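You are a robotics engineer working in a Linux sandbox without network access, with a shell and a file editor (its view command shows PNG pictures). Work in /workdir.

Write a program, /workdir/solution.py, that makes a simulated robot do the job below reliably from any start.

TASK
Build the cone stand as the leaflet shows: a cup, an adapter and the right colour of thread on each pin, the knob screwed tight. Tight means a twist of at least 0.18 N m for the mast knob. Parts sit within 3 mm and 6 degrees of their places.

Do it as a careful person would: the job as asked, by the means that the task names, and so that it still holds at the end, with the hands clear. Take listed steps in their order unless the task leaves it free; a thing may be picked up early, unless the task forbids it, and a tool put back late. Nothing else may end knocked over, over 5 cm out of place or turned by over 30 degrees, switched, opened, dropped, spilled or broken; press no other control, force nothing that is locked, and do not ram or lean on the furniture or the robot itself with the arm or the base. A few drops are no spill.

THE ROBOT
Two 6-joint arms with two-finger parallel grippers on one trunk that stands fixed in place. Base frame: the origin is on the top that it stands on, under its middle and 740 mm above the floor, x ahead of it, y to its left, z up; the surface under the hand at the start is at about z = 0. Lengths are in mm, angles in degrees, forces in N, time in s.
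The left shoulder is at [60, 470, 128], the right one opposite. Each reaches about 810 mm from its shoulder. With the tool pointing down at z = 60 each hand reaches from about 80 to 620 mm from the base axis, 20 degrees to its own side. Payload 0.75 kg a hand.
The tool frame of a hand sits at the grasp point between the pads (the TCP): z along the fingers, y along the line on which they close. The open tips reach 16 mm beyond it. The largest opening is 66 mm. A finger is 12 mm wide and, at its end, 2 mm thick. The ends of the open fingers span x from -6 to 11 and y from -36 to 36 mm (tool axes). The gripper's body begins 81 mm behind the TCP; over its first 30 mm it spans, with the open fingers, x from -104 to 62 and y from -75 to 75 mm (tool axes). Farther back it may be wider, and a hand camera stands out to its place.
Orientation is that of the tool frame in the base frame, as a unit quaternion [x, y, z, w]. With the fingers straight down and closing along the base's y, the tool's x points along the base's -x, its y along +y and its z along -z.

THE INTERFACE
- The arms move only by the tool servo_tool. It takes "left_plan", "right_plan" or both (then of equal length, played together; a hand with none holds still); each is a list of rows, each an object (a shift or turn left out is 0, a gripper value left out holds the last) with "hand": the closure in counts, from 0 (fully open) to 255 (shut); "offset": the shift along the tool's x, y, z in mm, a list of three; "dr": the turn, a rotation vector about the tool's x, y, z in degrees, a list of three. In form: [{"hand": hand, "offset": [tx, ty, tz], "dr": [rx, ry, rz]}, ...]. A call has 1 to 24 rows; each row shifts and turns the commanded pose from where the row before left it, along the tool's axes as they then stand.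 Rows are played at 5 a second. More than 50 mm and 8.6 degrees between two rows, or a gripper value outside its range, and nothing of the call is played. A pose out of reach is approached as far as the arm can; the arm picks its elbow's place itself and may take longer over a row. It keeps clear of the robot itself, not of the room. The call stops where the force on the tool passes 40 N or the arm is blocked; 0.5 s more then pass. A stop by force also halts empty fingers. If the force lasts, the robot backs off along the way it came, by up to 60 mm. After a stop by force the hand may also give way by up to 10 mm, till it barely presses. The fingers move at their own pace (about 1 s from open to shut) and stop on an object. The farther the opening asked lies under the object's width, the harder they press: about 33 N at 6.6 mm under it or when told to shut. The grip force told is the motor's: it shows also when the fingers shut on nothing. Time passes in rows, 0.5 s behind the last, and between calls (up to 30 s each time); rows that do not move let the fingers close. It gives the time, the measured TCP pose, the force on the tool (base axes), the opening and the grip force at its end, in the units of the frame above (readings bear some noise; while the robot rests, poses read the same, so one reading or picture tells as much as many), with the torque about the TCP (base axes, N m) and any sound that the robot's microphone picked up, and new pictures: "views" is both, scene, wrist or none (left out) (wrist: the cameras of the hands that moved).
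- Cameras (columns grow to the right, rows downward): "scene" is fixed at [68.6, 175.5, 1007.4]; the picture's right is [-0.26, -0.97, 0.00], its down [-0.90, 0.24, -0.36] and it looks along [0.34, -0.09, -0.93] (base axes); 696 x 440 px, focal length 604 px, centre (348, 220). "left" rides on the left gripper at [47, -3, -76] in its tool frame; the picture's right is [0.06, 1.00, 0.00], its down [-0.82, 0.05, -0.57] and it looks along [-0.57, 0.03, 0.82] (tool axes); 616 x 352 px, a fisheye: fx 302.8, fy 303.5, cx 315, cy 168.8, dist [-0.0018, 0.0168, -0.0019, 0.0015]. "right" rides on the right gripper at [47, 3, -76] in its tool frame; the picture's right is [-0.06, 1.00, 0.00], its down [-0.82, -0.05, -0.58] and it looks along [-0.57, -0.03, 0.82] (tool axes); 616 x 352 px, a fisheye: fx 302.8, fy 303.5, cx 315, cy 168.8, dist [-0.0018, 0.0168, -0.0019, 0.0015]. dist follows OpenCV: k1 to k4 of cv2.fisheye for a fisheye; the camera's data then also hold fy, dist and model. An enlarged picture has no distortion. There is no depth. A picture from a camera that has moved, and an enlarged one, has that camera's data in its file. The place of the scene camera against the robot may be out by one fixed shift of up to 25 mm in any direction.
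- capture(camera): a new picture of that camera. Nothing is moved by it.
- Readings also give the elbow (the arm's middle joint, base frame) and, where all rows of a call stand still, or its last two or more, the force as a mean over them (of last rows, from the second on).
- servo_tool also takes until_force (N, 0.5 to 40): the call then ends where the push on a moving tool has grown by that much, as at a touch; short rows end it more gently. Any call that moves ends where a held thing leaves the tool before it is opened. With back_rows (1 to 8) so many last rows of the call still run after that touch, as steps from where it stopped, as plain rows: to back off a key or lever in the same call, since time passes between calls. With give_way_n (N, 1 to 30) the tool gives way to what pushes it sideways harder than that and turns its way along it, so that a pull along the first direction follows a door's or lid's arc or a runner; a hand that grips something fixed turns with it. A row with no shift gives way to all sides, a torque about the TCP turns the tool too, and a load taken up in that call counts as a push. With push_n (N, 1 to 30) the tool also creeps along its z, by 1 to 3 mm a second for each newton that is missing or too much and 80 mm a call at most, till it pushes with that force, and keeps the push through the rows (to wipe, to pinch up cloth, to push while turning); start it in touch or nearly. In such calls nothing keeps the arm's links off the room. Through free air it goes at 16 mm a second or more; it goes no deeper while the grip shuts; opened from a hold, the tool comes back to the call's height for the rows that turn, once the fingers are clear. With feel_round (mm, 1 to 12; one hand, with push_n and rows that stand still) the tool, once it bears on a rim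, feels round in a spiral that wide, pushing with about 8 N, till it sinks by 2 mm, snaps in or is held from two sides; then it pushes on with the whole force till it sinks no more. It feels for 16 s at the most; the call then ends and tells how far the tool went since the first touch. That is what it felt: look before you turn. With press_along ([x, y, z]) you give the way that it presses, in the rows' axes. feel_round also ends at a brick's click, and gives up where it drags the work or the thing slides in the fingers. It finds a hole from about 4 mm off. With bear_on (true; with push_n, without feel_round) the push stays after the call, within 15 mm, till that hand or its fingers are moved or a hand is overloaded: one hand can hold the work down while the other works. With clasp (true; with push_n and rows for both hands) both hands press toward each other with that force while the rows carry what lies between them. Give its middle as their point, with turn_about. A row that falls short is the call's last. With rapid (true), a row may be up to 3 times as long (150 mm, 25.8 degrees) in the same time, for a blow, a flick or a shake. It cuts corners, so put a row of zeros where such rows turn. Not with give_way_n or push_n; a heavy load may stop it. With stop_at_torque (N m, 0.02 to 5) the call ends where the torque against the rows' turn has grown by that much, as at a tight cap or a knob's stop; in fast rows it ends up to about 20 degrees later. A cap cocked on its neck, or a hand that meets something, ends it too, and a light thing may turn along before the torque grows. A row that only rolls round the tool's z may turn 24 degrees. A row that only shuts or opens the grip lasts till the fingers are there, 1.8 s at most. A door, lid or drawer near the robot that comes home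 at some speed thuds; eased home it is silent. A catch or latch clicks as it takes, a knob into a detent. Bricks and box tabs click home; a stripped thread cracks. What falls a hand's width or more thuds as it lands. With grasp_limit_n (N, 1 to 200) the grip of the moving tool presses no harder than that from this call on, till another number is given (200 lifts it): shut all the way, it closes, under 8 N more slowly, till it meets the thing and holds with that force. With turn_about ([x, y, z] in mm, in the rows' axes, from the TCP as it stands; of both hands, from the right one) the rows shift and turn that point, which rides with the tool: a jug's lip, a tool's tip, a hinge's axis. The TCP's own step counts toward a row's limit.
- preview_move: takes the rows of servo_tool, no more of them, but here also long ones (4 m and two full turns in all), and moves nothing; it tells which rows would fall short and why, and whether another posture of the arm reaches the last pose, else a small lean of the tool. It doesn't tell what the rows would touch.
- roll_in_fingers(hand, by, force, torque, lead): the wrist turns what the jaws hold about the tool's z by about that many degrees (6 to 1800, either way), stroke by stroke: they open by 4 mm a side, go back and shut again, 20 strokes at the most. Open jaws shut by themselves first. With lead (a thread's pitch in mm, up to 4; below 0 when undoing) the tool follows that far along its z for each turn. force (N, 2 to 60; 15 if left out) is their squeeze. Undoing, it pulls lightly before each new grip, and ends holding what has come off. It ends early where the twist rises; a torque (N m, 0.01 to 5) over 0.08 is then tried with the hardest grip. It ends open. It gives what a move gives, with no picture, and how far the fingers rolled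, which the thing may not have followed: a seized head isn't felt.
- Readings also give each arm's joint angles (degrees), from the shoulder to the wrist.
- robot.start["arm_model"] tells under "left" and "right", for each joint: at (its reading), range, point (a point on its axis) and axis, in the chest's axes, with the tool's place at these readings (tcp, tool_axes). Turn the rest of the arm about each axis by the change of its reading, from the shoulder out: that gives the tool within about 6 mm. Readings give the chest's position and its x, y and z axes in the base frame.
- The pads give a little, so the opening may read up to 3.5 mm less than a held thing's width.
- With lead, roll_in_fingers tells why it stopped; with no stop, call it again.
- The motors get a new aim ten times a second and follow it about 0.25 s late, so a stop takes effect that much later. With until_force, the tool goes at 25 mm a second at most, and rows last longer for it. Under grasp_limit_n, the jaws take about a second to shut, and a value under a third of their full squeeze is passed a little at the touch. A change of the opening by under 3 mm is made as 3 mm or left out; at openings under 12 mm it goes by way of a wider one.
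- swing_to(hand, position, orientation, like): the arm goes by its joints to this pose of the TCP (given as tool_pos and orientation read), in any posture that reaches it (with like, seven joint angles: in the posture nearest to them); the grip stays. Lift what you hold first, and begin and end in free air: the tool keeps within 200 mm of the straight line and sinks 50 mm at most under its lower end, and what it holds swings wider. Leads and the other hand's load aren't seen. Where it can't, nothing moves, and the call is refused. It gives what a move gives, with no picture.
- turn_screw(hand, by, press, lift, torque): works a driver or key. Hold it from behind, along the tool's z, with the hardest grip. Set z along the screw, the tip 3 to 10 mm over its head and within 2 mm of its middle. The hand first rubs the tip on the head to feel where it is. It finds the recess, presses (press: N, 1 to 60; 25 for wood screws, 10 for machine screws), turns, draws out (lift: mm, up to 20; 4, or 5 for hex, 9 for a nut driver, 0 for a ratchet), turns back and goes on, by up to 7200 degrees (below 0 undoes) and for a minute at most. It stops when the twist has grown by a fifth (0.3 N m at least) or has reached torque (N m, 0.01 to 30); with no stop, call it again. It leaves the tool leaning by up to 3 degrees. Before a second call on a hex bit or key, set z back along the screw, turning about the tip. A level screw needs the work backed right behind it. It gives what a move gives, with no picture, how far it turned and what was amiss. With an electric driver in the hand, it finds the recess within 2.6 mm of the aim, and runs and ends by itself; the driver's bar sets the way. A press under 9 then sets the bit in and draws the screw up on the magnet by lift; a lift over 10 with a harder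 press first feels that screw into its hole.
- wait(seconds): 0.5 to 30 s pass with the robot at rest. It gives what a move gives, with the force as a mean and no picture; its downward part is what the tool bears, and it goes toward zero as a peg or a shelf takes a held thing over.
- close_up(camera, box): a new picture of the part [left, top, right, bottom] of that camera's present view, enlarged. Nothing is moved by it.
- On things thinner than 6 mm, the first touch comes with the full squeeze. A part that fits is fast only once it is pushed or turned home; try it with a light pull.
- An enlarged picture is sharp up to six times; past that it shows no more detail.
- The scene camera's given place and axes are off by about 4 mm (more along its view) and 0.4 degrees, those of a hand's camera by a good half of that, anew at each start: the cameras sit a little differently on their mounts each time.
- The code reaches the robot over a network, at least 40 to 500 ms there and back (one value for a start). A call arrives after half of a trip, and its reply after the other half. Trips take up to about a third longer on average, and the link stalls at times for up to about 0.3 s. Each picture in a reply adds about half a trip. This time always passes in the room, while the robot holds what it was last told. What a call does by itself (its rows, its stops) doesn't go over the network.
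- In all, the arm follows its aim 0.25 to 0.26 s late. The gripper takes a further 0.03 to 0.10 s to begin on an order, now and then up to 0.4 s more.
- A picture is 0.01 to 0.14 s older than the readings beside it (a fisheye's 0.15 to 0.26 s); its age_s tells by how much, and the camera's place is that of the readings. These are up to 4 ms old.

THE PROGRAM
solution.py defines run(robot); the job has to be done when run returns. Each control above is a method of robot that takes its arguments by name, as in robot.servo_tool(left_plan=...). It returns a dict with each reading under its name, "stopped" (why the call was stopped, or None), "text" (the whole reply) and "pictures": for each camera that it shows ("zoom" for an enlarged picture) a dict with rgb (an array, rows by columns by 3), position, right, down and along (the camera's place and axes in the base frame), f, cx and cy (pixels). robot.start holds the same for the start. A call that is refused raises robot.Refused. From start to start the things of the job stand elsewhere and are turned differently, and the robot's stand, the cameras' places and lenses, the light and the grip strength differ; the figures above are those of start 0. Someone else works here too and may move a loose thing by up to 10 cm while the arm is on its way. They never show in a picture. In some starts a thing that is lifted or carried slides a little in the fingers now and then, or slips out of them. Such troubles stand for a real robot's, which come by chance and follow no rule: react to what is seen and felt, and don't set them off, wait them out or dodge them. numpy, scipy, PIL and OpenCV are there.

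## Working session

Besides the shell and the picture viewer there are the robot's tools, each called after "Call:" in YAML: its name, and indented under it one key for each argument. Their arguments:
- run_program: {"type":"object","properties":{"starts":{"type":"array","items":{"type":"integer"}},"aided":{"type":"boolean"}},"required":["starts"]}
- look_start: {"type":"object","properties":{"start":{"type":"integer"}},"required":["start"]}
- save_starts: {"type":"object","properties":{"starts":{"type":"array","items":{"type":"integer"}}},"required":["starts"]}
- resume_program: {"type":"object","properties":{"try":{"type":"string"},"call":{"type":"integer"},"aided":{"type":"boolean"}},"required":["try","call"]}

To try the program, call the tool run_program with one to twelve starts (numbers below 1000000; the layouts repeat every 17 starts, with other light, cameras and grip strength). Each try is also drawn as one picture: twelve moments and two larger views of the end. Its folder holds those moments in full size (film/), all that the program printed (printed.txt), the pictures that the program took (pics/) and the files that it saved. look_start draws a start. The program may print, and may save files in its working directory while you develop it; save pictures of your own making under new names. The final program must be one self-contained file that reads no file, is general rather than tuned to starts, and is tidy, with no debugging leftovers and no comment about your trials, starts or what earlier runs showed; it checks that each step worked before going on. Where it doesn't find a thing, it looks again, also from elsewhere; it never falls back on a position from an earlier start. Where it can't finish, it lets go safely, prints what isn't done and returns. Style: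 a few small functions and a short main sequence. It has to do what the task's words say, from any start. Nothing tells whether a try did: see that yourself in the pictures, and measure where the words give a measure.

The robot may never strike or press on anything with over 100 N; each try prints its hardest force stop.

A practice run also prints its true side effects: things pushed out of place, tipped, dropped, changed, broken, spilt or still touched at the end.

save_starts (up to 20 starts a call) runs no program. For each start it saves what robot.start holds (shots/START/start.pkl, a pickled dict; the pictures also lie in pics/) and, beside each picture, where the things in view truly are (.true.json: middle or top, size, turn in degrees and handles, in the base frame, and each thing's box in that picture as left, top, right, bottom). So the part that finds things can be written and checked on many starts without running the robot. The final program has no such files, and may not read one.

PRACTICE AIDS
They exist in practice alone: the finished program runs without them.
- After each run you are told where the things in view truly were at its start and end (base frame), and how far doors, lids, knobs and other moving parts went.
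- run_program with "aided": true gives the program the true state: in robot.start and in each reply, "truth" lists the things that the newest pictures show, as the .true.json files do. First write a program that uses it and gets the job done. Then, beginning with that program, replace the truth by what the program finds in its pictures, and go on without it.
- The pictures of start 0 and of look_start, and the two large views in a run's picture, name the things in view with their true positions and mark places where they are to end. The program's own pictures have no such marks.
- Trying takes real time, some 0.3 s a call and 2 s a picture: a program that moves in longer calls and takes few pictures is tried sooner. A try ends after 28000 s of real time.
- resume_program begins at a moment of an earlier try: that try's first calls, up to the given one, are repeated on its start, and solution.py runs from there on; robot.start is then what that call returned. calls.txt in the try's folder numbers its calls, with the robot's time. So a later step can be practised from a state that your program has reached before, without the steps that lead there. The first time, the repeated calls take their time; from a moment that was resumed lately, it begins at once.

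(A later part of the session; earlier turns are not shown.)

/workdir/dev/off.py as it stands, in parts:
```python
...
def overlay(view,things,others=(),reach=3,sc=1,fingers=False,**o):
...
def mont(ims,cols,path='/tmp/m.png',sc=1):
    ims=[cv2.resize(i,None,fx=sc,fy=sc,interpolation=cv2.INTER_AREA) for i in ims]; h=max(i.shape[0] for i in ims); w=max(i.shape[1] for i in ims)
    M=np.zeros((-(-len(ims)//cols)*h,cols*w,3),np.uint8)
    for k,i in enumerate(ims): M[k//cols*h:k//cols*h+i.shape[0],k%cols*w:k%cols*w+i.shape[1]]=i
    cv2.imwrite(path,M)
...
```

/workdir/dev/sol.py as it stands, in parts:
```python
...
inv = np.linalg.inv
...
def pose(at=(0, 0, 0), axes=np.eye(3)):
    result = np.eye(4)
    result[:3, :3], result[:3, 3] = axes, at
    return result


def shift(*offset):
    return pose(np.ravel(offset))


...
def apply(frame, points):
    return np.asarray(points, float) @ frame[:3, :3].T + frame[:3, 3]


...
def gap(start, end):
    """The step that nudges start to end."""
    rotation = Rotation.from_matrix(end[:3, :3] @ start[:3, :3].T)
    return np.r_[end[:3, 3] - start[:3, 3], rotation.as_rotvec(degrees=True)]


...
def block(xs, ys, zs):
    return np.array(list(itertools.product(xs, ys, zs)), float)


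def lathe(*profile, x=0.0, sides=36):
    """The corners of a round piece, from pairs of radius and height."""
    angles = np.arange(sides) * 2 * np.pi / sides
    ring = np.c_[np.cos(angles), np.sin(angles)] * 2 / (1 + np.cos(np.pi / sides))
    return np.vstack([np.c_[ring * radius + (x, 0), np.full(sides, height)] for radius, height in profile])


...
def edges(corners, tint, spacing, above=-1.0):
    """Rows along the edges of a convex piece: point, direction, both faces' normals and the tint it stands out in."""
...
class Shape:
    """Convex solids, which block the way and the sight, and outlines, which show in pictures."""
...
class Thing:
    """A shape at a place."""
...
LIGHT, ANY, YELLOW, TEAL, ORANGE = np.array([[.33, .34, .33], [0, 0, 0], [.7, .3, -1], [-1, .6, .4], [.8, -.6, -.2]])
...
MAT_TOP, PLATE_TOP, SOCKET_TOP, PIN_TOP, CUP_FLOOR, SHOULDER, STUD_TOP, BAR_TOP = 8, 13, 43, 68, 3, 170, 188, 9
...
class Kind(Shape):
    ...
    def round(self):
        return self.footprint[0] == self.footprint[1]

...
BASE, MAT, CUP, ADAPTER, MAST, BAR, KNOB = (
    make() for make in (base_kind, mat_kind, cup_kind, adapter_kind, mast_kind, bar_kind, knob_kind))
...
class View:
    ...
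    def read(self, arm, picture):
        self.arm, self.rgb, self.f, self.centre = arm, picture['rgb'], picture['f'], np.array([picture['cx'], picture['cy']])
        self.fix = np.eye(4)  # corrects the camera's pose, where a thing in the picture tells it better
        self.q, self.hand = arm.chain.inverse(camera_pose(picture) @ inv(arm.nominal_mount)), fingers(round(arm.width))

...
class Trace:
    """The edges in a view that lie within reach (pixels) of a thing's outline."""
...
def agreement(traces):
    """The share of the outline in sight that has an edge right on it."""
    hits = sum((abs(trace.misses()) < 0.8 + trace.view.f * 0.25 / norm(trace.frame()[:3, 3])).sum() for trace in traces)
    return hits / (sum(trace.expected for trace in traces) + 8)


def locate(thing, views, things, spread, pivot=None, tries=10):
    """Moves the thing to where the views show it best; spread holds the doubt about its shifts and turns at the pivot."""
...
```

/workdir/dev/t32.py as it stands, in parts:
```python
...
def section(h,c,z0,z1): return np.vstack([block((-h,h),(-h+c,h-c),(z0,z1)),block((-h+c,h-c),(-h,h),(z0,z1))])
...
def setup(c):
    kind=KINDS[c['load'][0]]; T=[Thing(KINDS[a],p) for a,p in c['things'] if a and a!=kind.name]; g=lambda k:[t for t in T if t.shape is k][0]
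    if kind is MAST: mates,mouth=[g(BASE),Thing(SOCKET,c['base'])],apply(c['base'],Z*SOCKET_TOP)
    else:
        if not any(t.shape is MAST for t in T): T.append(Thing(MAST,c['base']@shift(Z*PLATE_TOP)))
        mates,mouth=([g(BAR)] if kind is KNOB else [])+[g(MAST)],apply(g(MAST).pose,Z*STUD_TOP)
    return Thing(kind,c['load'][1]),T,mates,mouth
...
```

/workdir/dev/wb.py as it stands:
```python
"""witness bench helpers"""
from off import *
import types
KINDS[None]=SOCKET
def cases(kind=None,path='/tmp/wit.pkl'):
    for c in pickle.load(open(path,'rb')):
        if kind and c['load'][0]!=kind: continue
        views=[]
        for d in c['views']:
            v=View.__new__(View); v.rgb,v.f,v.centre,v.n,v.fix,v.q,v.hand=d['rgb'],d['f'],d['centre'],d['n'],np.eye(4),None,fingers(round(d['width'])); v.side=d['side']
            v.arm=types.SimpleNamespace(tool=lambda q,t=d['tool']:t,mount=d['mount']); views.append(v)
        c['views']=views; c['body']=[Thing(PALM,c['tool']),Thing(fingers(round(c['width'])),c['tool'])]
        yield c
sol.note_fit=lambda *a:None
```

```bash
cd /workdir; awk '$1>=240 && $1<=560' runs/028_start129/log.txt | grep "plan\|TROUBLE\|refound\|sight" | cut -c1-230 | head -60
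```

```text
245 plan kind=adapter side=left cost=9.18 grasp=[ -0.   0.  19.   0. 180.   0.] start=[322.83 433.29   7.75   0.61   0.64 -74.36] end=[418.95 269.91  24.    -0.    -0.   -24.52]
248   fit sight adapter score=0.91 tries=2 moved=[ 0.08 -0.53  0.74 -0.91 -0.2  -0.08]
255 TROUBLE what=a move was stopped: stopped in row 12 (left hand): the held thing left the tool; the commanded pose is now the measured one
270 refound kind=adapter middle=[430.85 337.1   17.19] z=[ 0.99 -0.14 -0.09]
270 plan kind=adapter side=left cost=18.14 grasp=[-9.  0. 10.  0. 90.  0.] start=[413.13 339.76  18.89   7.29  94.94  -5.91] end=[ 187.5   -64.21   10.97 -120.24   13.99  120.24]
273   fit sight adapter score=0.89 tries=2 moved=[ 0.12  0.36  1.15  0.27  1.71 -0.34]
287   fit sight adapter score=0.89 tries=2 moved=[-2.55 -0.88  0.29 -1.83 -6.56 -0.46]
287 plan kind=adapter side=left cost=15.97 grasp=[  9.   0.  10.  -0. -90.  -0.] start=[185.34 -64.49  12.35 -11.98 -96.34  -9.76] end=[ 156.16   48.49   10.97 -104.08  -37.9  -104.08]
291   fit sight adapter score=0.91 tries=2 moved=[-0.19  0.7   0.11  0.31  1.45  0.04]
305   fit sight adapter score=0.87 tries=2 moved=[ 1.75  1.36  0.91 -3.14  3.61 -0.  ]
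305 plan kind=adapter side=left cost=15.40 grasp=[  9.   0.  10.  -0. -90.  -0.] start=[ 158.52   50.11   11.91 -108.81  -39.93 -100.28] end=[ 156.16   48.49   10.97 -104.08  -37.9  -104.08]
308   fit sight adapter score=0.91 tries=2 moved=[ 0.24 -0.09  0.12 -0.14  0.18  0.03]
321   fit sight adapter score=0.87 tries=2 moved=[ 1.79  0.82  0.86 -2.87  3.44  0.11]
321 plan kind=adapter side=left cost=15.59 grasp=[  9.   0.  10.  -0. -90.  -0.] start=[ 157.99   49.78   11.72 -108.5   -39.52 -100.15] end=[ 156.16   48.49   10.97 -104.08  -37.9  -104.08]
324   fit sight adapter score=0.91 tries=2 moved=[ 0.15  0.06  0.47 -0.22  0.39 -0.01]
338   fit sight adapter score=0.87 tries=2 moved=[ 2.07  1.07  0.61 -2.91  3.41  0.13]
338 TROUBLE what=the adapter cannot be brought within reach
340 plan kind=adapter side=left cost=15.49 grasp=[  9.   0.  10.  -0. -90.  -0.] start=[ 159.88   50.68   11.73 -108.42  -39.89 -100.4 ] end=[ 156.16   48.49   10.97 -104.08  -37.9  -104.08]
344   fit sight adapter score=0.91 tries=2 moved=[-0.15  0.18  0.38 -0.28  0.27 -0.01]
357   fit sight adapter score=0.88 tries=2 moved=[ 2.    0.87  0.62 -2.6   3.06  0.17]
357 plan kind=adapter side=left cost=15.46 grasp=[  9.   0.  10.  -0. -90.  -0.] start=[ 157.75   48.67   11.67 -108.08  -39.76 -100.76] end=[ 156.16   48.49   10.97 -104.08  -37.9  -104.08]
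360   fit sight adapter score=0.91 tries=2 moved=[ 0.3   0.06  0.48 -0.46  0.48 -0.02]
376   fit sight adapter score=0.83 tries=2 moved=[ 1.3   0.58  0.46 -3.5   2.49 -0.36]
376 plan kind=adapter side=left cost=16.45 grasp=[  9.   0.  10.  -0. -90.  -0.] start=[ 157.08   49.7    11.47 -108.45  -40.13 -101.53] end=[ 156.16   48.49   10.97 -104.08  -37.9  -104.08]
379   fit sight adapter score=0.91 tries=2 moved=[ 0.06  0.03  0.56 -0.35  0.51  0.08]
392   fit sight adapter score=0.87 tries=2 moved=[ 1.62  0.8   0.49 -2.5   2.89 -0.1 ]
392 plan kind=adapter side=left cost=15.66 grasp=[  9.   0.  10.  -0. -90.  -0.] start=[ 157.93   48.22   11.48 -107.95  -39.65 -100.89] end=[ 156.16   48.49   10.97 -104.08  -37.9  -104.08]
395   fit sight adapter score=0.91 tries=2 moved=[ 0.2   0.04  0.72 -0.48  0.58  0.07]
409   fit sight adapter score=0.84 tries=2 moved=[ 1.96  1.06  0.77 -2.76  3.3   0.04]
409 TROUBLE what=the adapter cannot be brought within reach
411 plan kind=adapter side=left cost=15.67 grasp=[  9.   0.  10.  -0. -90.  -0.] start=[ 157.57   49.78   11.66 -108.58  -39.95 -100.32] end=[ 156.16   48.49   10.97 -104.08  -37.9  -104.08]
415   fit sight adapter score=0.91 tries=2 moved=[ 0.14 -0.2   0.35  0.06  0.39  0.07]
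429   fit sight adapter score=0.83 tries=2 moved=[ 1.86  0.94  0.46 -2.71  3.09  0.  ]
429 plan kind=adapter side=left cost=15.61 grasp=[  9.   0.  10.  -0. -90.  -0.] start=[ 157.88   49.02   11.53 -108.16  -39.66 -100.69] end=[ 156.16   48.49   10.97 -104.08  -37.9  -104.08]
432   fit sight adapter score=0.91 tries=2 moved=[ 0.24  0.01  0.32 -0.41  0.46  0.07]
447   fit sight adapter score=0.86 tries=2 moved=[ 1.54  0.92  0.46 -1.85  3.69 -0.03]
447 plan kind=adapter side=left cost=16.44 grasp=[  9.   0.  10.  -0. -90.  -0.] start=[ 157.36   48.16   11.41 -108.3   -38.71 -100.13] end=[ 156.16   48.49   10.97 -104.08  -37.9  -104.08]
450   fit sight adapter score=0.91 tries=2 moved=[ 0.08 -0.12  0.77 -0.37  0.39 -0.01]
463   fit sight adapter score=0.88 tries=2 moved=[ 2.18 -0.23  0.41 -1.46  3.39  0.11]
463 plan kind=adapter side=left cost=16.95 grasp=[  9.   0.  10.  -0. -90.  -0.] start=[ 158.73   48.62   11.07 -107.6   -38.23 -100.46] end=[ 156.16   48.49   10.97 -104.08  -37.9  -104.08]
466   fit sight adapter score=0.91 tries=2 moved=[ 0.07 -0.37  1.01 -0.67  0.87  0.01]
479   fit sight adapter score=0.83 tries=2 moved=[ 1.69  1.26  0.39 -2.66  3.07  0.17]
479 TROUBLE what=the adapter cannot be brought within reach
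481 plan kind=adapter side=left cost=15.86 grasp=[  9.   0.  10.  -0. -90.  -0.] start=[ 158.05   49.59   11.29 -108.08  -39.53 -100.73] end=[ 156.16   48.49   10.97 -104.08  -37.9  -104.08]
485   fit sight adapter score=0.91 tries=2 moved=[ 0.13 -0.13  0.66 -0.44  0.58  0.11]
498   fit sight adapter score=0.84 tries=2 moved=[ 2.09  0.33  0.5  -2.37  2.81  0.24]
498 plan kind=adapter side=left cost=15.40 grasp=[  9.   0.  10.  -0. -90.  -0.] start=[ 158.73   48.67   11.54 -107.46  -39.47 -100.82] end=[ 156.16   48.49   10.97 -104.08  -37.9  -104.08]
501   fit sight adapter score=0.91 tries=2 moved=[-0.05  0.02  0.34 -0.74  0.75 -0.  ]
507 TROUBLE what=a move was stopped: stopped in row 8 (left hand): the held thing left the tool; the commanded pose is now the measured one
517 refound kind=adapter middle=[193.02  89.06   9.04] z=[-0.74 -0.66 -0.09]
517 plan kind=adapter side=left cost=30.58 grasp=[  8.46   0.     6.92   0.   -70.     0.  ] start=[206.45 100.91  10.81  34.36 -90.79  31.61] end=[187.71  56.8   10.97  -7.84 -89.75  -7.84]
520   fit sight adapter score=0.89 tries=2 moved=[-0.17  0.37  1.85  0.74 -0.64 -0.1 ]
540   fit sight adapter score=0.89 tries=2 moved=[-2.56  0.34  0.84 -1.24 -6.28  0.16]
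540 plan kind=adapter side=left cost=99.41 grasp=[-12.29   0.    18.6    0.   125.     0.  ] start=[ 185.74   56.1    12.96  128.58  -28.81 -117.05] end=[170.  60.   0.   0.   0. -45.]
544   fit sight adapter score=0.91 tries=2 moved=[-0.48  0.05 -0.9   0.26  1.13 -0.45]
558   fit sight adapter score=0.91 tries=2 moved=[ 0.85 -0.95 -0.33 -0.89 -0.97 -0.03]
558 plan kind=adapter side=left cost=8.80 grasp=[ -0.   0.  19.   0. 180.   0.] start=[170.63  56.91  -0.12  -0.57  -1.48 -45.28] end=[418.95 269.91  24.    -0.    -0.   -24.52]
```

```bash
cd /workdir/dev; python3 - <<'EOF'
from off import *
for run,a,b in ('028_start116',690,747),('028_start116',798,815),('028_start122',503,516):
    print(run)
    for n,k,r in read(f'/workdir/runs/{run}/rec.pkl'):
        if r and 'left_tool_pos' in r and a<=r.get('n',0)<=b and not (run.endswith('116') and (700<r['n']<712 or 728<r['n']<734)): print(r['n'],n[:5],r['left_tool_pos'],r['left_contact_force'],r['left_ft_torque'],r['left_grip_width'],r['left_finger_force'],r['left_joint angles'][-1],r.get('heard'),(r['stopped'] or '')[:60])
EOF
```

```text
028_start116
690 servo [376.1, 149.5, 222.8] [-1.3, 1.3, 2.5] [0.01, 0.01, -0.07] 23.0 9.9 -42.7 None stopped in row 15 (left hand): the torque grew by the amount
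691 servo [375.8, 149.3, 222.9] [-0.3, 0.3, 0.1] [0.02, 0.01, 0.01] 35.6 0.0 -42.4 None 
692 swing [375.4, 149.9, 223.0] [-0.2, 1.0, -1.0] [-0.04, -0.03, -0.01] 35.6 0.1 -42.4 None 
693 servo [375.6, 149.4, 223.3] [1.3, -2.1, 0.5] [0.05, 0.05, -0.03] 35.6 0.1 161.1 None 
694 servo [374.9, 147.9, 223.2] [-1.3, 0.8, -1.3] [-0.05, -0.03, 0.03] 35.6 0.1 161.4 None 
695 servo [376.3, 147.3, 223.2] [1.1, -0.6, 0.7] [-0.01, 0.07, -0.05] 35.6 0.0 161.4 None 
696 servo [375.5, 147.1, 223.1] [0.3, -0.1, -0.4] [0.04, 0.03, 0.02] 35.6 0.1 161.4 None 
697 servo [375.7, 147.2, 223.2] [0.4, -0.2, 0.0] [-0.06, 0.03, 0.0] 24.7 22.4 161.4 None 
698 servo [375.7, 147.2, 223.2] [-0.1, -1.0, 0.0] [-0.07, 0.0, 0.16] 24.7 21.8 158.0 None 
699 servo [375.7, 147.3, 223.2] [-0.2, -0.2, 0.1] [-0.04, -0.02, 0.18] 24.7 22.2 154.2 None 
700 servo [375.7, 147.3, 223.2] [-0.3, 0.3, 0.5] [-0.01, -0.1, 0.19] 24.7 21.9 150.1 None 
712 servo [374.3, 146.2, 223.2] [-0.8, -1.0, -0.5] [-0.05, -0.01, 0.24] 24.8 22.3 102.1 None 
713 servo [373.8, 146.0, 223.4] [-1.4, -1.1, 0.1] [-0.03, 0.0, 0.22] 24.7 22.3 98.2 None 
714 servo [373.1, 145.7, 223.4] [-1.0, -0.5, 0.4] [-0.03, 0.05, 0.06] 24.3 21.8 94.0 None 
715 servo [373.5, 145.5, 223.4] [-1.3, -1.3, 0.8] [0.06, 0.05, 0.14] 23.8 21.9 89.8 None 
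716 servo [373.0, 145.5, 223.5] [-1.3, 0.4, 0.6] [-0.04, -0.06, 0.26] 23.8 22.3 86.2 None 
717 servo [372.1, 144.6, 223.4] [-0.5, -2.2, 2.4] [0.18, 0.08, -0.01] 22.9 22.0 81.4 None 
718 servo [370.0, 143.8, 223.5] [-2.5, -0.9, 2.2] [0.07, 0.01, 0.0] 19.8 22.0 77.8 None 
719 servo [369.6, 142.9, 223.6] [-2.6, 0.5, 2.3] [-0.05, -0.05, -0.11] 18.4 21.8 73.8 None 
720 servo [368.9, 142.5, 223.9] [-2.7, -1.1, 4.1] [0.01, 0.07, 0.04] 16.0 21.9 69.9 None 
721 servo [368.4, 142.7, 223.9] [-3.3, -1.1, 4.6] [0.13, 0.06, 0.07] 14.8 21.9 66.0 None 
722 servo [367.8, 142.3, 223.9] [-5.8, -0.1, 1.6] [0.01, -0.01, 0.15] 13.5 21.7 62.0 None 
723 servo [364.1, 140.3, 224.9] [0.0, -1.3, 1.1] [0.06, 0.03, 0.03] 0.0 17.3 57.6 None stopped in row 2 (left hand): the held thing left the tool; 
724 swing [362.8, 140.2, 225.0] [-0.8, -0.3, 0.0] [-0.02, -0.04, 0.03] 0.0 17.4 57.6 None 
725 servo [362.8, 140.1, 225.1] [0.1, -0.1, 0.4] [-0.02, 0.06, 0.03] 0.0 17.6 53.9 None 
726 servo [362.9, 140.1, 225.1] [-0.2, 0.3, 1.3] [0.01, 0.03, 0.06] 0.0 17.6 50.0 None 
727 servo [362.9, 140.1, 225.1] [0.2, 0.0, 0.3] [0.0, 0.04, 0.02] 0.0 17.3 46.3 None 
728 servo [362.9, 140.1, 225.1] [-0.9, -0.8, 0.5] [-0.02, 0.03, 0.01] 0.0 17.1 42.1 None 
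734 servo [362.8, 140.8, 225.4] [-1.6, 1.5, -0.9] [-0.04, 0.0, 0.04] 0.0 17.1 18.3 None 
735 servo [353.9, 132.8, 226.2] [-3.5, -2.3, 2.7] [0.04, 0.06, 0.1] 35.3 0.1 18.0 None 
736 servo [362.1, 134.8, 226.8] [3.2, -6.3, 3.2] [0.02, 0.0, -0.24] 36.2 0.4 161.1 None 
737 servo [366.7, 135.4, 226.2] [1.0, -7.3, 1.3] [-0.05, 0.05, -0.11] 35.6 0.1 159.4 None 
738 servo [366.8, 135.7, 226.2] [-1.5, -5.2, -0.2] [-0.09, -0.05, -0.1] 35.6 0.1 159.4 None 
739 servo [367.1, 135.4, 226.1] [0.2, -6.7, 1.7] [0.0, 0.04, -0.08] 35.6 0.1 159.4 None 
740 servo [367.2, 135.7, 226.1] [-1.2, -7.4, 1.2] [-0.06, 0.0, -0.08] 35.6 0.1 159.4 None 
741 servo [367.6, 135.6, 226.3] [0.4, -7.1, 1.9] [-0.02, 0.03, -0.09] 35.6 0.0 159.4 None 
742 servo [367.7, 135.8, 226.2] [-0.2, -6.2, 2.5] [-0.02, 0.01, -0.1] 35.5 0.0 159.4 None 
743 servo [368.0, 135.8, 226.2] [0.6, -6.8, 2.2] [-0.04, 0.03, -0.1] 35.6 0.1 159.4 None 
744 servo [368.2, 136.2, 226.0] [0.0, -6.1, 2.2] [-0.02, -0.16, -0.08] 35.6 0.1 159.4 None 
745 servo [373.3, 140.1, 226.5] [2.3, -5.4, -0.5] [-0.08, -0.12, 0.04] 0.0 5.4 159.4 None 
746 wait [373.2, 140.0, 226.6] [2.0, -5.6, -0.8] [-0.08, -0.1, 0.02] 0.0 5.3 159.4 None 
747 servo [370.0, 137.3, 226.5] [1.6, -6.6, 3.7] [-0.02, -0.02, -0.06] 9.7 0.1 159.4 None 
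028_start116
798 servo [373.2, 147.0, 224.6] [-2.5, 2.1, 0.8] [-0.01, -0.07, 0.06] 23.9 22.4 70.4 None 
799 servo [373.2, 146.5, 224.0] [-1.0, -0.3, 0.4] [-0.03, 0.03, 0.2] 23.8 22.2 66.7 None 
800 servo [372.6, 146.3, 224.1] [-1.7, -0.7, 1.1] [0.11, 0.12, 0.04] 23.0 22.0 62.4 None 
801 servo [372.6, 146.1, 224.1] [-0.9, -1.5, 3.3] [0.11, 0.15, 0.14] 22.7 22.1 58.9 None 
802 servo [371.7, 145.5, 224.1] [-2.5, 1.4, 2.5] [0.08, 0.02, 0.03] 21.1 21.8 54.2 None 
803 servo [371.5, 145.5, 224.2] [-1.1, -0.6, 3.1] [0.13, -0.02, 0.07] 20.3 22.1 50.5 None 
804 servo [370.7, 145.5, 224.6] [-5.5, 1.6, 3.6] [-0.02, -0.05, -0.01] 16.7 15.8 46.2 None 
805 servo [367.4, 144.8, 225.5] [-2.7, 1.5, 3.4] [-0.03, -0.01, 0.04] 0.0 16.5 45.6 None stopped in row 1 (left hand): the held thing left the tool; 
806 swing [365.5, 145.3, 225.3] [-2.7, 2.3, -2.0] [0.02, -0.03, 0.05] 0.0 15.8 45.6 None 
807 servo [365.3, 145.4, 225.4] [-2.5, 1.5, 1.6] [-0.03, 0.03, 0.05] 0.0 15.4 42.2 None 
808 servo [365.3, 145.5, 225.4] [-1.9, 1.8, 1.6] [0.03, 0.05, 0.05] 0.0 15.7 37.9 None 
809 servo [365.2, 145.8, 225.4] [-0.8, 1.1, 0.4] [-0.04, 0.02, 0.07] 0.0 16.1 34.1 None 
810 servo [365.4, 145.7, 225.6] [-1.7, 1.8, 0.1] [0.05, 0.03, 0.09] 0.0 16.0 30.0 None 
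811 servo [365.5, 145.7, 225.7] [-0.9, 1.0, 0.8] [0.07, 0.11, 0.06] 0.0 16.2 25.9 None 
812 servo [365.4, 146.2, 225.8] [-2.9, 3.1, -1.5] [-0.02, 0.0, 0.07] 0.0 16.0 22.0 None 
813 servo [359.3, 140.2, 225.9] [-3.8, -0.6, -0.2] [0.03, 0.08, 0.09] 35.6 0.1 21.9 None 
814 servo [363.6, 137.6, 226.3] [1.6, -7.5, -1.6] [-0.07, 0.0, -0.23] 36.2 0.4 160.9 None 
815 servo [376.9, 147.8, 225.3] [0.7, -0.6, 0.5] [-0.04, -0.07, 0.02] 36.0 0.0 159.3 None 
028_start122
503 servo [374.0, 147.2, 225.0] [-1.5, 1.9, -1.4] [-0.01, 0.01, -0.06] 36.2 0.0 161.5 None 
504 servo [374.2, 147.0, 225.1] [-0.8, 1.3, -0.7] [-0.02, 0.0, 0.03] 36.2 0.0 161.5 None 
505 servo [374.5, 145.8, 225.4] [1.0, -1.6, -0.1] [0.03, 0.04, -0.03] 36.2 0.0 161.5 None 
506 servo [374.9, 145.9, 225.2] [1.9, -2.2, 1.8] [0.01, 0.02, -0.01] 36.2 0.1 161.6 None 
507 servo [373.9, 146.8, 225.1] [-0.5, 0.4, -1.3] [-0.06, 0.0, 0.03] 36.2 0.1 161.6 None 
508 servo [375.1, 145.7, 225.4] [0.6, -1.2, 1.8] [-0.04, 0.09, 0.02] 25.4 10.2 161.6 None 
509 servo [380.3, 143.7, 226.4] [5.2, -3.5, 0.9] [0.05, 0.02, 0.01] 4.9 3.5 -161.3 None stopped in row 21 (left hand): the held thing left the tool;
510 servo [379.5, 145.9, 226.6] [0.4, -0.4, -1.4] [0.0, -0.03, -0.03] 36.0 0.1 -161.3 None 
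511 swing [379.6, 145.9, 226.5] [1.9, -1.4, 0.0] [-0.05, 0.02, 0.03] 36.0 0.0 -161.3 None 
512 servo [378.5, 147.9, 227.0] [-1.3, 0.9, -0.8] [0.0, 0.01, -0.02] 36.0 0.0 161.3 None 
513 servo [374.9, 147.5, 225.1] [-1.6, 1.4, -0.7] [-0.01, -0.03, -0.03] 36.0 0.2 162.1 None 
514 servo [374.1, 146.7, 225.4] [-0.7, 2.2, -3.0] [-0.07, -0.01, -0.03] 36.0 0.0 162.1 None 
515 servo [374.7, 146.5, 225.4] [0.3, 0.5, -0.4] [-0.01, -0.02, 0.01] 36.0 0.0 162.0 None 
516 servo [374.6, 147.1, 225.4] [0.3, 1.3, -1.5] [-0.03, -0.02, -0.02] 36.0 0.0 162.0 None 
```

```bash
cd /workdir/dev; cat > t35.py <<'EOF'
from t32 import *
def mk(sp,top):
    pieces=[section(6,.55,.1,169.75),block((-3.75,3.75),(-3.75,3.75),(169.75,176.75)),lathe((2.9,176.75),(2.9,186.4),(2.05,STUD_TOP),sides=16)]
    E=np.vstack([edges(p,ANY,s) for p,s in zip(pieces,sp)]); return E[E[:,0,2]>top]
MAST.edges=mk((3.5,1.5,1.5),0); HEAD=Shape([block((-1,1),(-1,1),(0,1))]); HEAD.planes,HEAD.middle,HEAD.radius=MAST.planes,MAST.middle,MAST.radius; HEAD.edges=mk((1.5,1.5,1.5),155)
for c in cases('bar'):
    load,T,mates,mouth=setup(c); T+=c['body']; m=mates[0]; O=[t for t in T if t is not m]+[load]; log=''
    for v in c['views']:
        seen=Thing(MAST,m.pose); s=locate(seen,[v],O,(4,4,4,.1,.1,2),shift(mouth),tries=30); d=apply(seen.pose@inv(m.pose),mouth)-mouth; v.fix=shift(-d)
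        seen=Thing(HEAD,m.pose); s2=locate(seen,[v],O,(.7,.7,2,.1,.1,1),shift(mouth),tries=10); d2=apply(seen.pose@inv(m.pose),mouth)-mouth; v.fix=shift(-d2)@v.fix
        log+=' %.2f %s %.2f %s |'%(s,d.round(1),s2,d2.round(1))
    start=load.pose; piv=pose(start[:3,3],c['tool'][:3,:3]); s=locate(load,c['views'],T,(3,2,3,1.5,2,1),piv,tries=20)
    print(c['run'][-3:],c['n'],log,'%.2f'%s,np.array([agreement([Trace(v,load,T,3)]) for v in c['views']]),gap(inv(piv)@start,inv(piv)@load.pose)[:3])
EOF
python3 t35.py
```

```text
114 434  0.89 [0.  0.1 0.1] 0.86 [-0.  0.  0.] | 0.80 [-0.5  0.5  0.9] 0.70 [-0.  -0.  -1.1] | 0.85 [0.77 0.86] [ 0.77  0.04 -0.95]
115 417  0.84 [ 0.2  0.1 -0.8] 0.83 [-0.   0.  -0.1] | 0.74 [1.2 1.2 3.4] 0.55 [ 0.  -0.1 -2.3] | 0.79 [0.87 0.69] [-0.2   0.08 -0.  ]
116 456  0.81 [-0.4  2.2 -0.8] 0.83 [ 0.1 -0.1  0.8] | 0.67 [-6.9  1.   0. ] 0.53 [ 0.1  0.  -1.5] | 0.50 [0.81 0.25] [-3.88 -2.55 -2.32]
116 478  0.86 [-6.8  1.7  4.7] 0.88 [ 0.   0.1 -0.1] | 0.77 [-1.4  0.5  0.8] 0.85 [ 0.1 -0.  -0. ] | 0.66 [0.59 0.72] [ 0.34  2.33 -0.14]
117 517  0.78 [0.8 1.8 2.6] 0.73 [-0.1  0.   0.5] | 0.76 [3.  1.6 1.6] 0.85 [-0.  -0.  -0.8] | 0.81 [0.85 0.67] [-2.11 -0.04 -0.99]
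117 535  0.84 [2.4 1.4 0.2] 0.83 [ 0.   0.  -0.1] | 0.76 [1.4 1.7 2.2] 0.62 [-0.1  0.   0.6] | 0.88 [0.79 0.91] [ 0.41 -0.46 -1.01]
117 558  0.76 [1.1 1.5 2.8] 0.70 [-0.1  0.   0.1] | 0.87 [1.5 0.4 1. ] 0.84 [-0.  0.  0.] | 0.83 [0.8  0.83] [-0.49  0.37 -0.3 ]
118 449  0.79 [-4.2 -0.1 -0.9] 0.58 [ 0.1  0.1 -0. ] | 0.76 [-0.8 -1.   2.1] 0.77 [ 0.  -0.1  0. ] | 0.75 [0.61 0.92] [ 0.06  1.13 -0.51]
118 462  0.80 [ 0.1 -1.4  1.1] 0.79 [-0.  -0.1  0.1] | 0.76 [-4.   0.8  1. ] 0.67 [-0.   0.1 -0. ] | 0.81 [0.68 0.85] [ 2.22  0.64 -0.48]
119 558  0.78 [-0.5  1.1  0.6] 0.78 [-0.1  0.   0.1] | 0.87 [ 0.2  0.7 -0. ] 0.87 [-0. -0. -0.] | 0.90 [0.86 0.91] [-0.56  0.21 -1.21]
120 545  0.87 [0.7 0.4 0.1] 0.86 [-0. -0. -0.] | 0.75 [-1.7  1.   1. ] 0.71 [-0.1  0.   0. ] | 0.88 [0.81 0.88] [ 1.31  0.17 -0.84]
121 648  0.82 [-0.5  0.4  0.9] 0.79 [-0.1 -0.  -0.9] | 0.81 [ 1.5 -0.3 -0.7] 0.81 [ 0.  0. -0.] | 0.85 [0.89 0.7 ] [-1.49  0.12 -1.53]
121 662  0.79 [ 1.7 -0.1 -0.4] 0.78 [ 0.  0. -0.] | 0.74 [-0.2  0.2 -0.4] 0.66 [-0.1 -0.   0.1] | 0.87 [0.73 0.9 ] [ 1.87 -1.22 -1.12]
121 685  0.73 [-0.1  0.2 -0.2] 0.63 [-0.1 -0.   0.3] | 0.87 [ 0.9 -0.8 -0.2] 0.86 [-0.  -0.   0.1] | 0.74 [0.82 0.58] [-2.03  0.18 -1.56]
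121 704  0.83 [ 1.5 -0.3 -0.4] 0.83 [0. 0. 0.] | 0.80 [-0.3  0.8  0.7] 0.73 [-0.1 -0.  -1.1] | 0.83 [0.68 0.88] [ 2.48 -0.7  -1.11]
122 400  0.87 [-1.   1.   0.1] 0.85 [-0.  0.  0.] | 0.77 [-0.4 -0.2  0.8] 0.75 [-0.  -0.1 -0.9] | 0.78 [0.9  0.66] [-0.02  0.38 -1.07]
124 705  0.75 [0.  2.6 1.1] 0.68 [-0.1  0.   0. ] | 0.75 [ 0.   6.9 -1. ] 0.67 [ 0.   0.1 -0.1] | 0.63 [0.43 0.91] [ 0.98  1.92 -2.17]
124 722  0.85 [0.7 7.5 0.3] 0.81 [ 0.1  0.1 -0. ] | 0.73 [-0.2  2.7  1.2] 0.63 [-0.1  0.   0. ] | 0.79 [0.92 0.66] [ 0.4  -0.15 -0.48]
124 737  0.70 [-0.2  2.5  1.1] 0.52 [-0.2 -0.   0. ] | 0.86 [0.8 7.7 0. ] 0.86 [ 0.   0.1 -0.1] | 0.64 [0.43 0.92] [ 1.2   0.9  -0.53]
126 571  0.90 [ 1.9  0.1 -0.4] 0.88 [ 0.1  0.  -0. ] | 0.76 [0.  0.4 0.7] 0.69 [-0.1 -0.  -0. ] | 0.92 [0.88 0.9 ] [-0.15 -0.65 -0.94]
129 852  0.79 [0.8 0.6 0.1] 0.78 [-0.1 -0.  -0. ] | 0.79 [-0.6  0.3 -0.3] 0.70 [-0.  0.  0.] | 0.90 [0.86 0.88] [ 1.06  0.62 -0.65]
```

```bash
cd /workdir/dev; cat >> t35.py <<'EOF'
    if f"{c['run'][-3:]}:{c['n']}" in sys.argv[1:]:
        for v in c['views']: IM.append(overlay(v,[load,m],T+[load]))
mont(IM,4,sc=.75)
EOF
sed -i 's/^for c in cases(.bar.):/IM=[]\nfor c in cases("bar"):\n    if f"{c['"'run'"'][-3:]}:{c['"'n'"']}" not in sys.argv[1:]: continue/' t35.py; python3 t35.py 116:456 124:705 115:417 121:685
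```

```text
115 417  0.84 [ 0.2  0.1 -0.8] 0.83 [-0.   0.  -0.1] | 0.74 [1.2 1.2 3.4] 0.55 [ 0.  -0.1 -2.3] | 0.79 [0.87 0.69] [-0.2   0.08 -0.  ]
116 456  0.81 [-0.4  2.2 -0.8] 0.83 [ 0.1 -0.1  0.8] | 0.67 [-6.9  1.   0. ] 0.53 [ 0.1  0.  -1.5] | 0.50 [0.81 0.25] [-3.88 -2.55 -2.32]
121 685  0.73 [-0.1  0.2 -0.2] 0.63 [-0.1 -0.   0.3] | 0.87 [ 0.9 -0.8 -0.2] 0.86 [-0.  -0.   0.1] | 0.74 [0.82 0.58] [-2.03  0.18 -1.56]
124 705  0.75 [0.  2.6 1.1] 0.68 [-0.1  0.   0. ] | 0.75 [ 0.   6.9 -1. ] 0.67 [ 0.   0.1 -0.1] | 0.63 [0.43 0.91] [ 0.98  1.92 -2.17]
```

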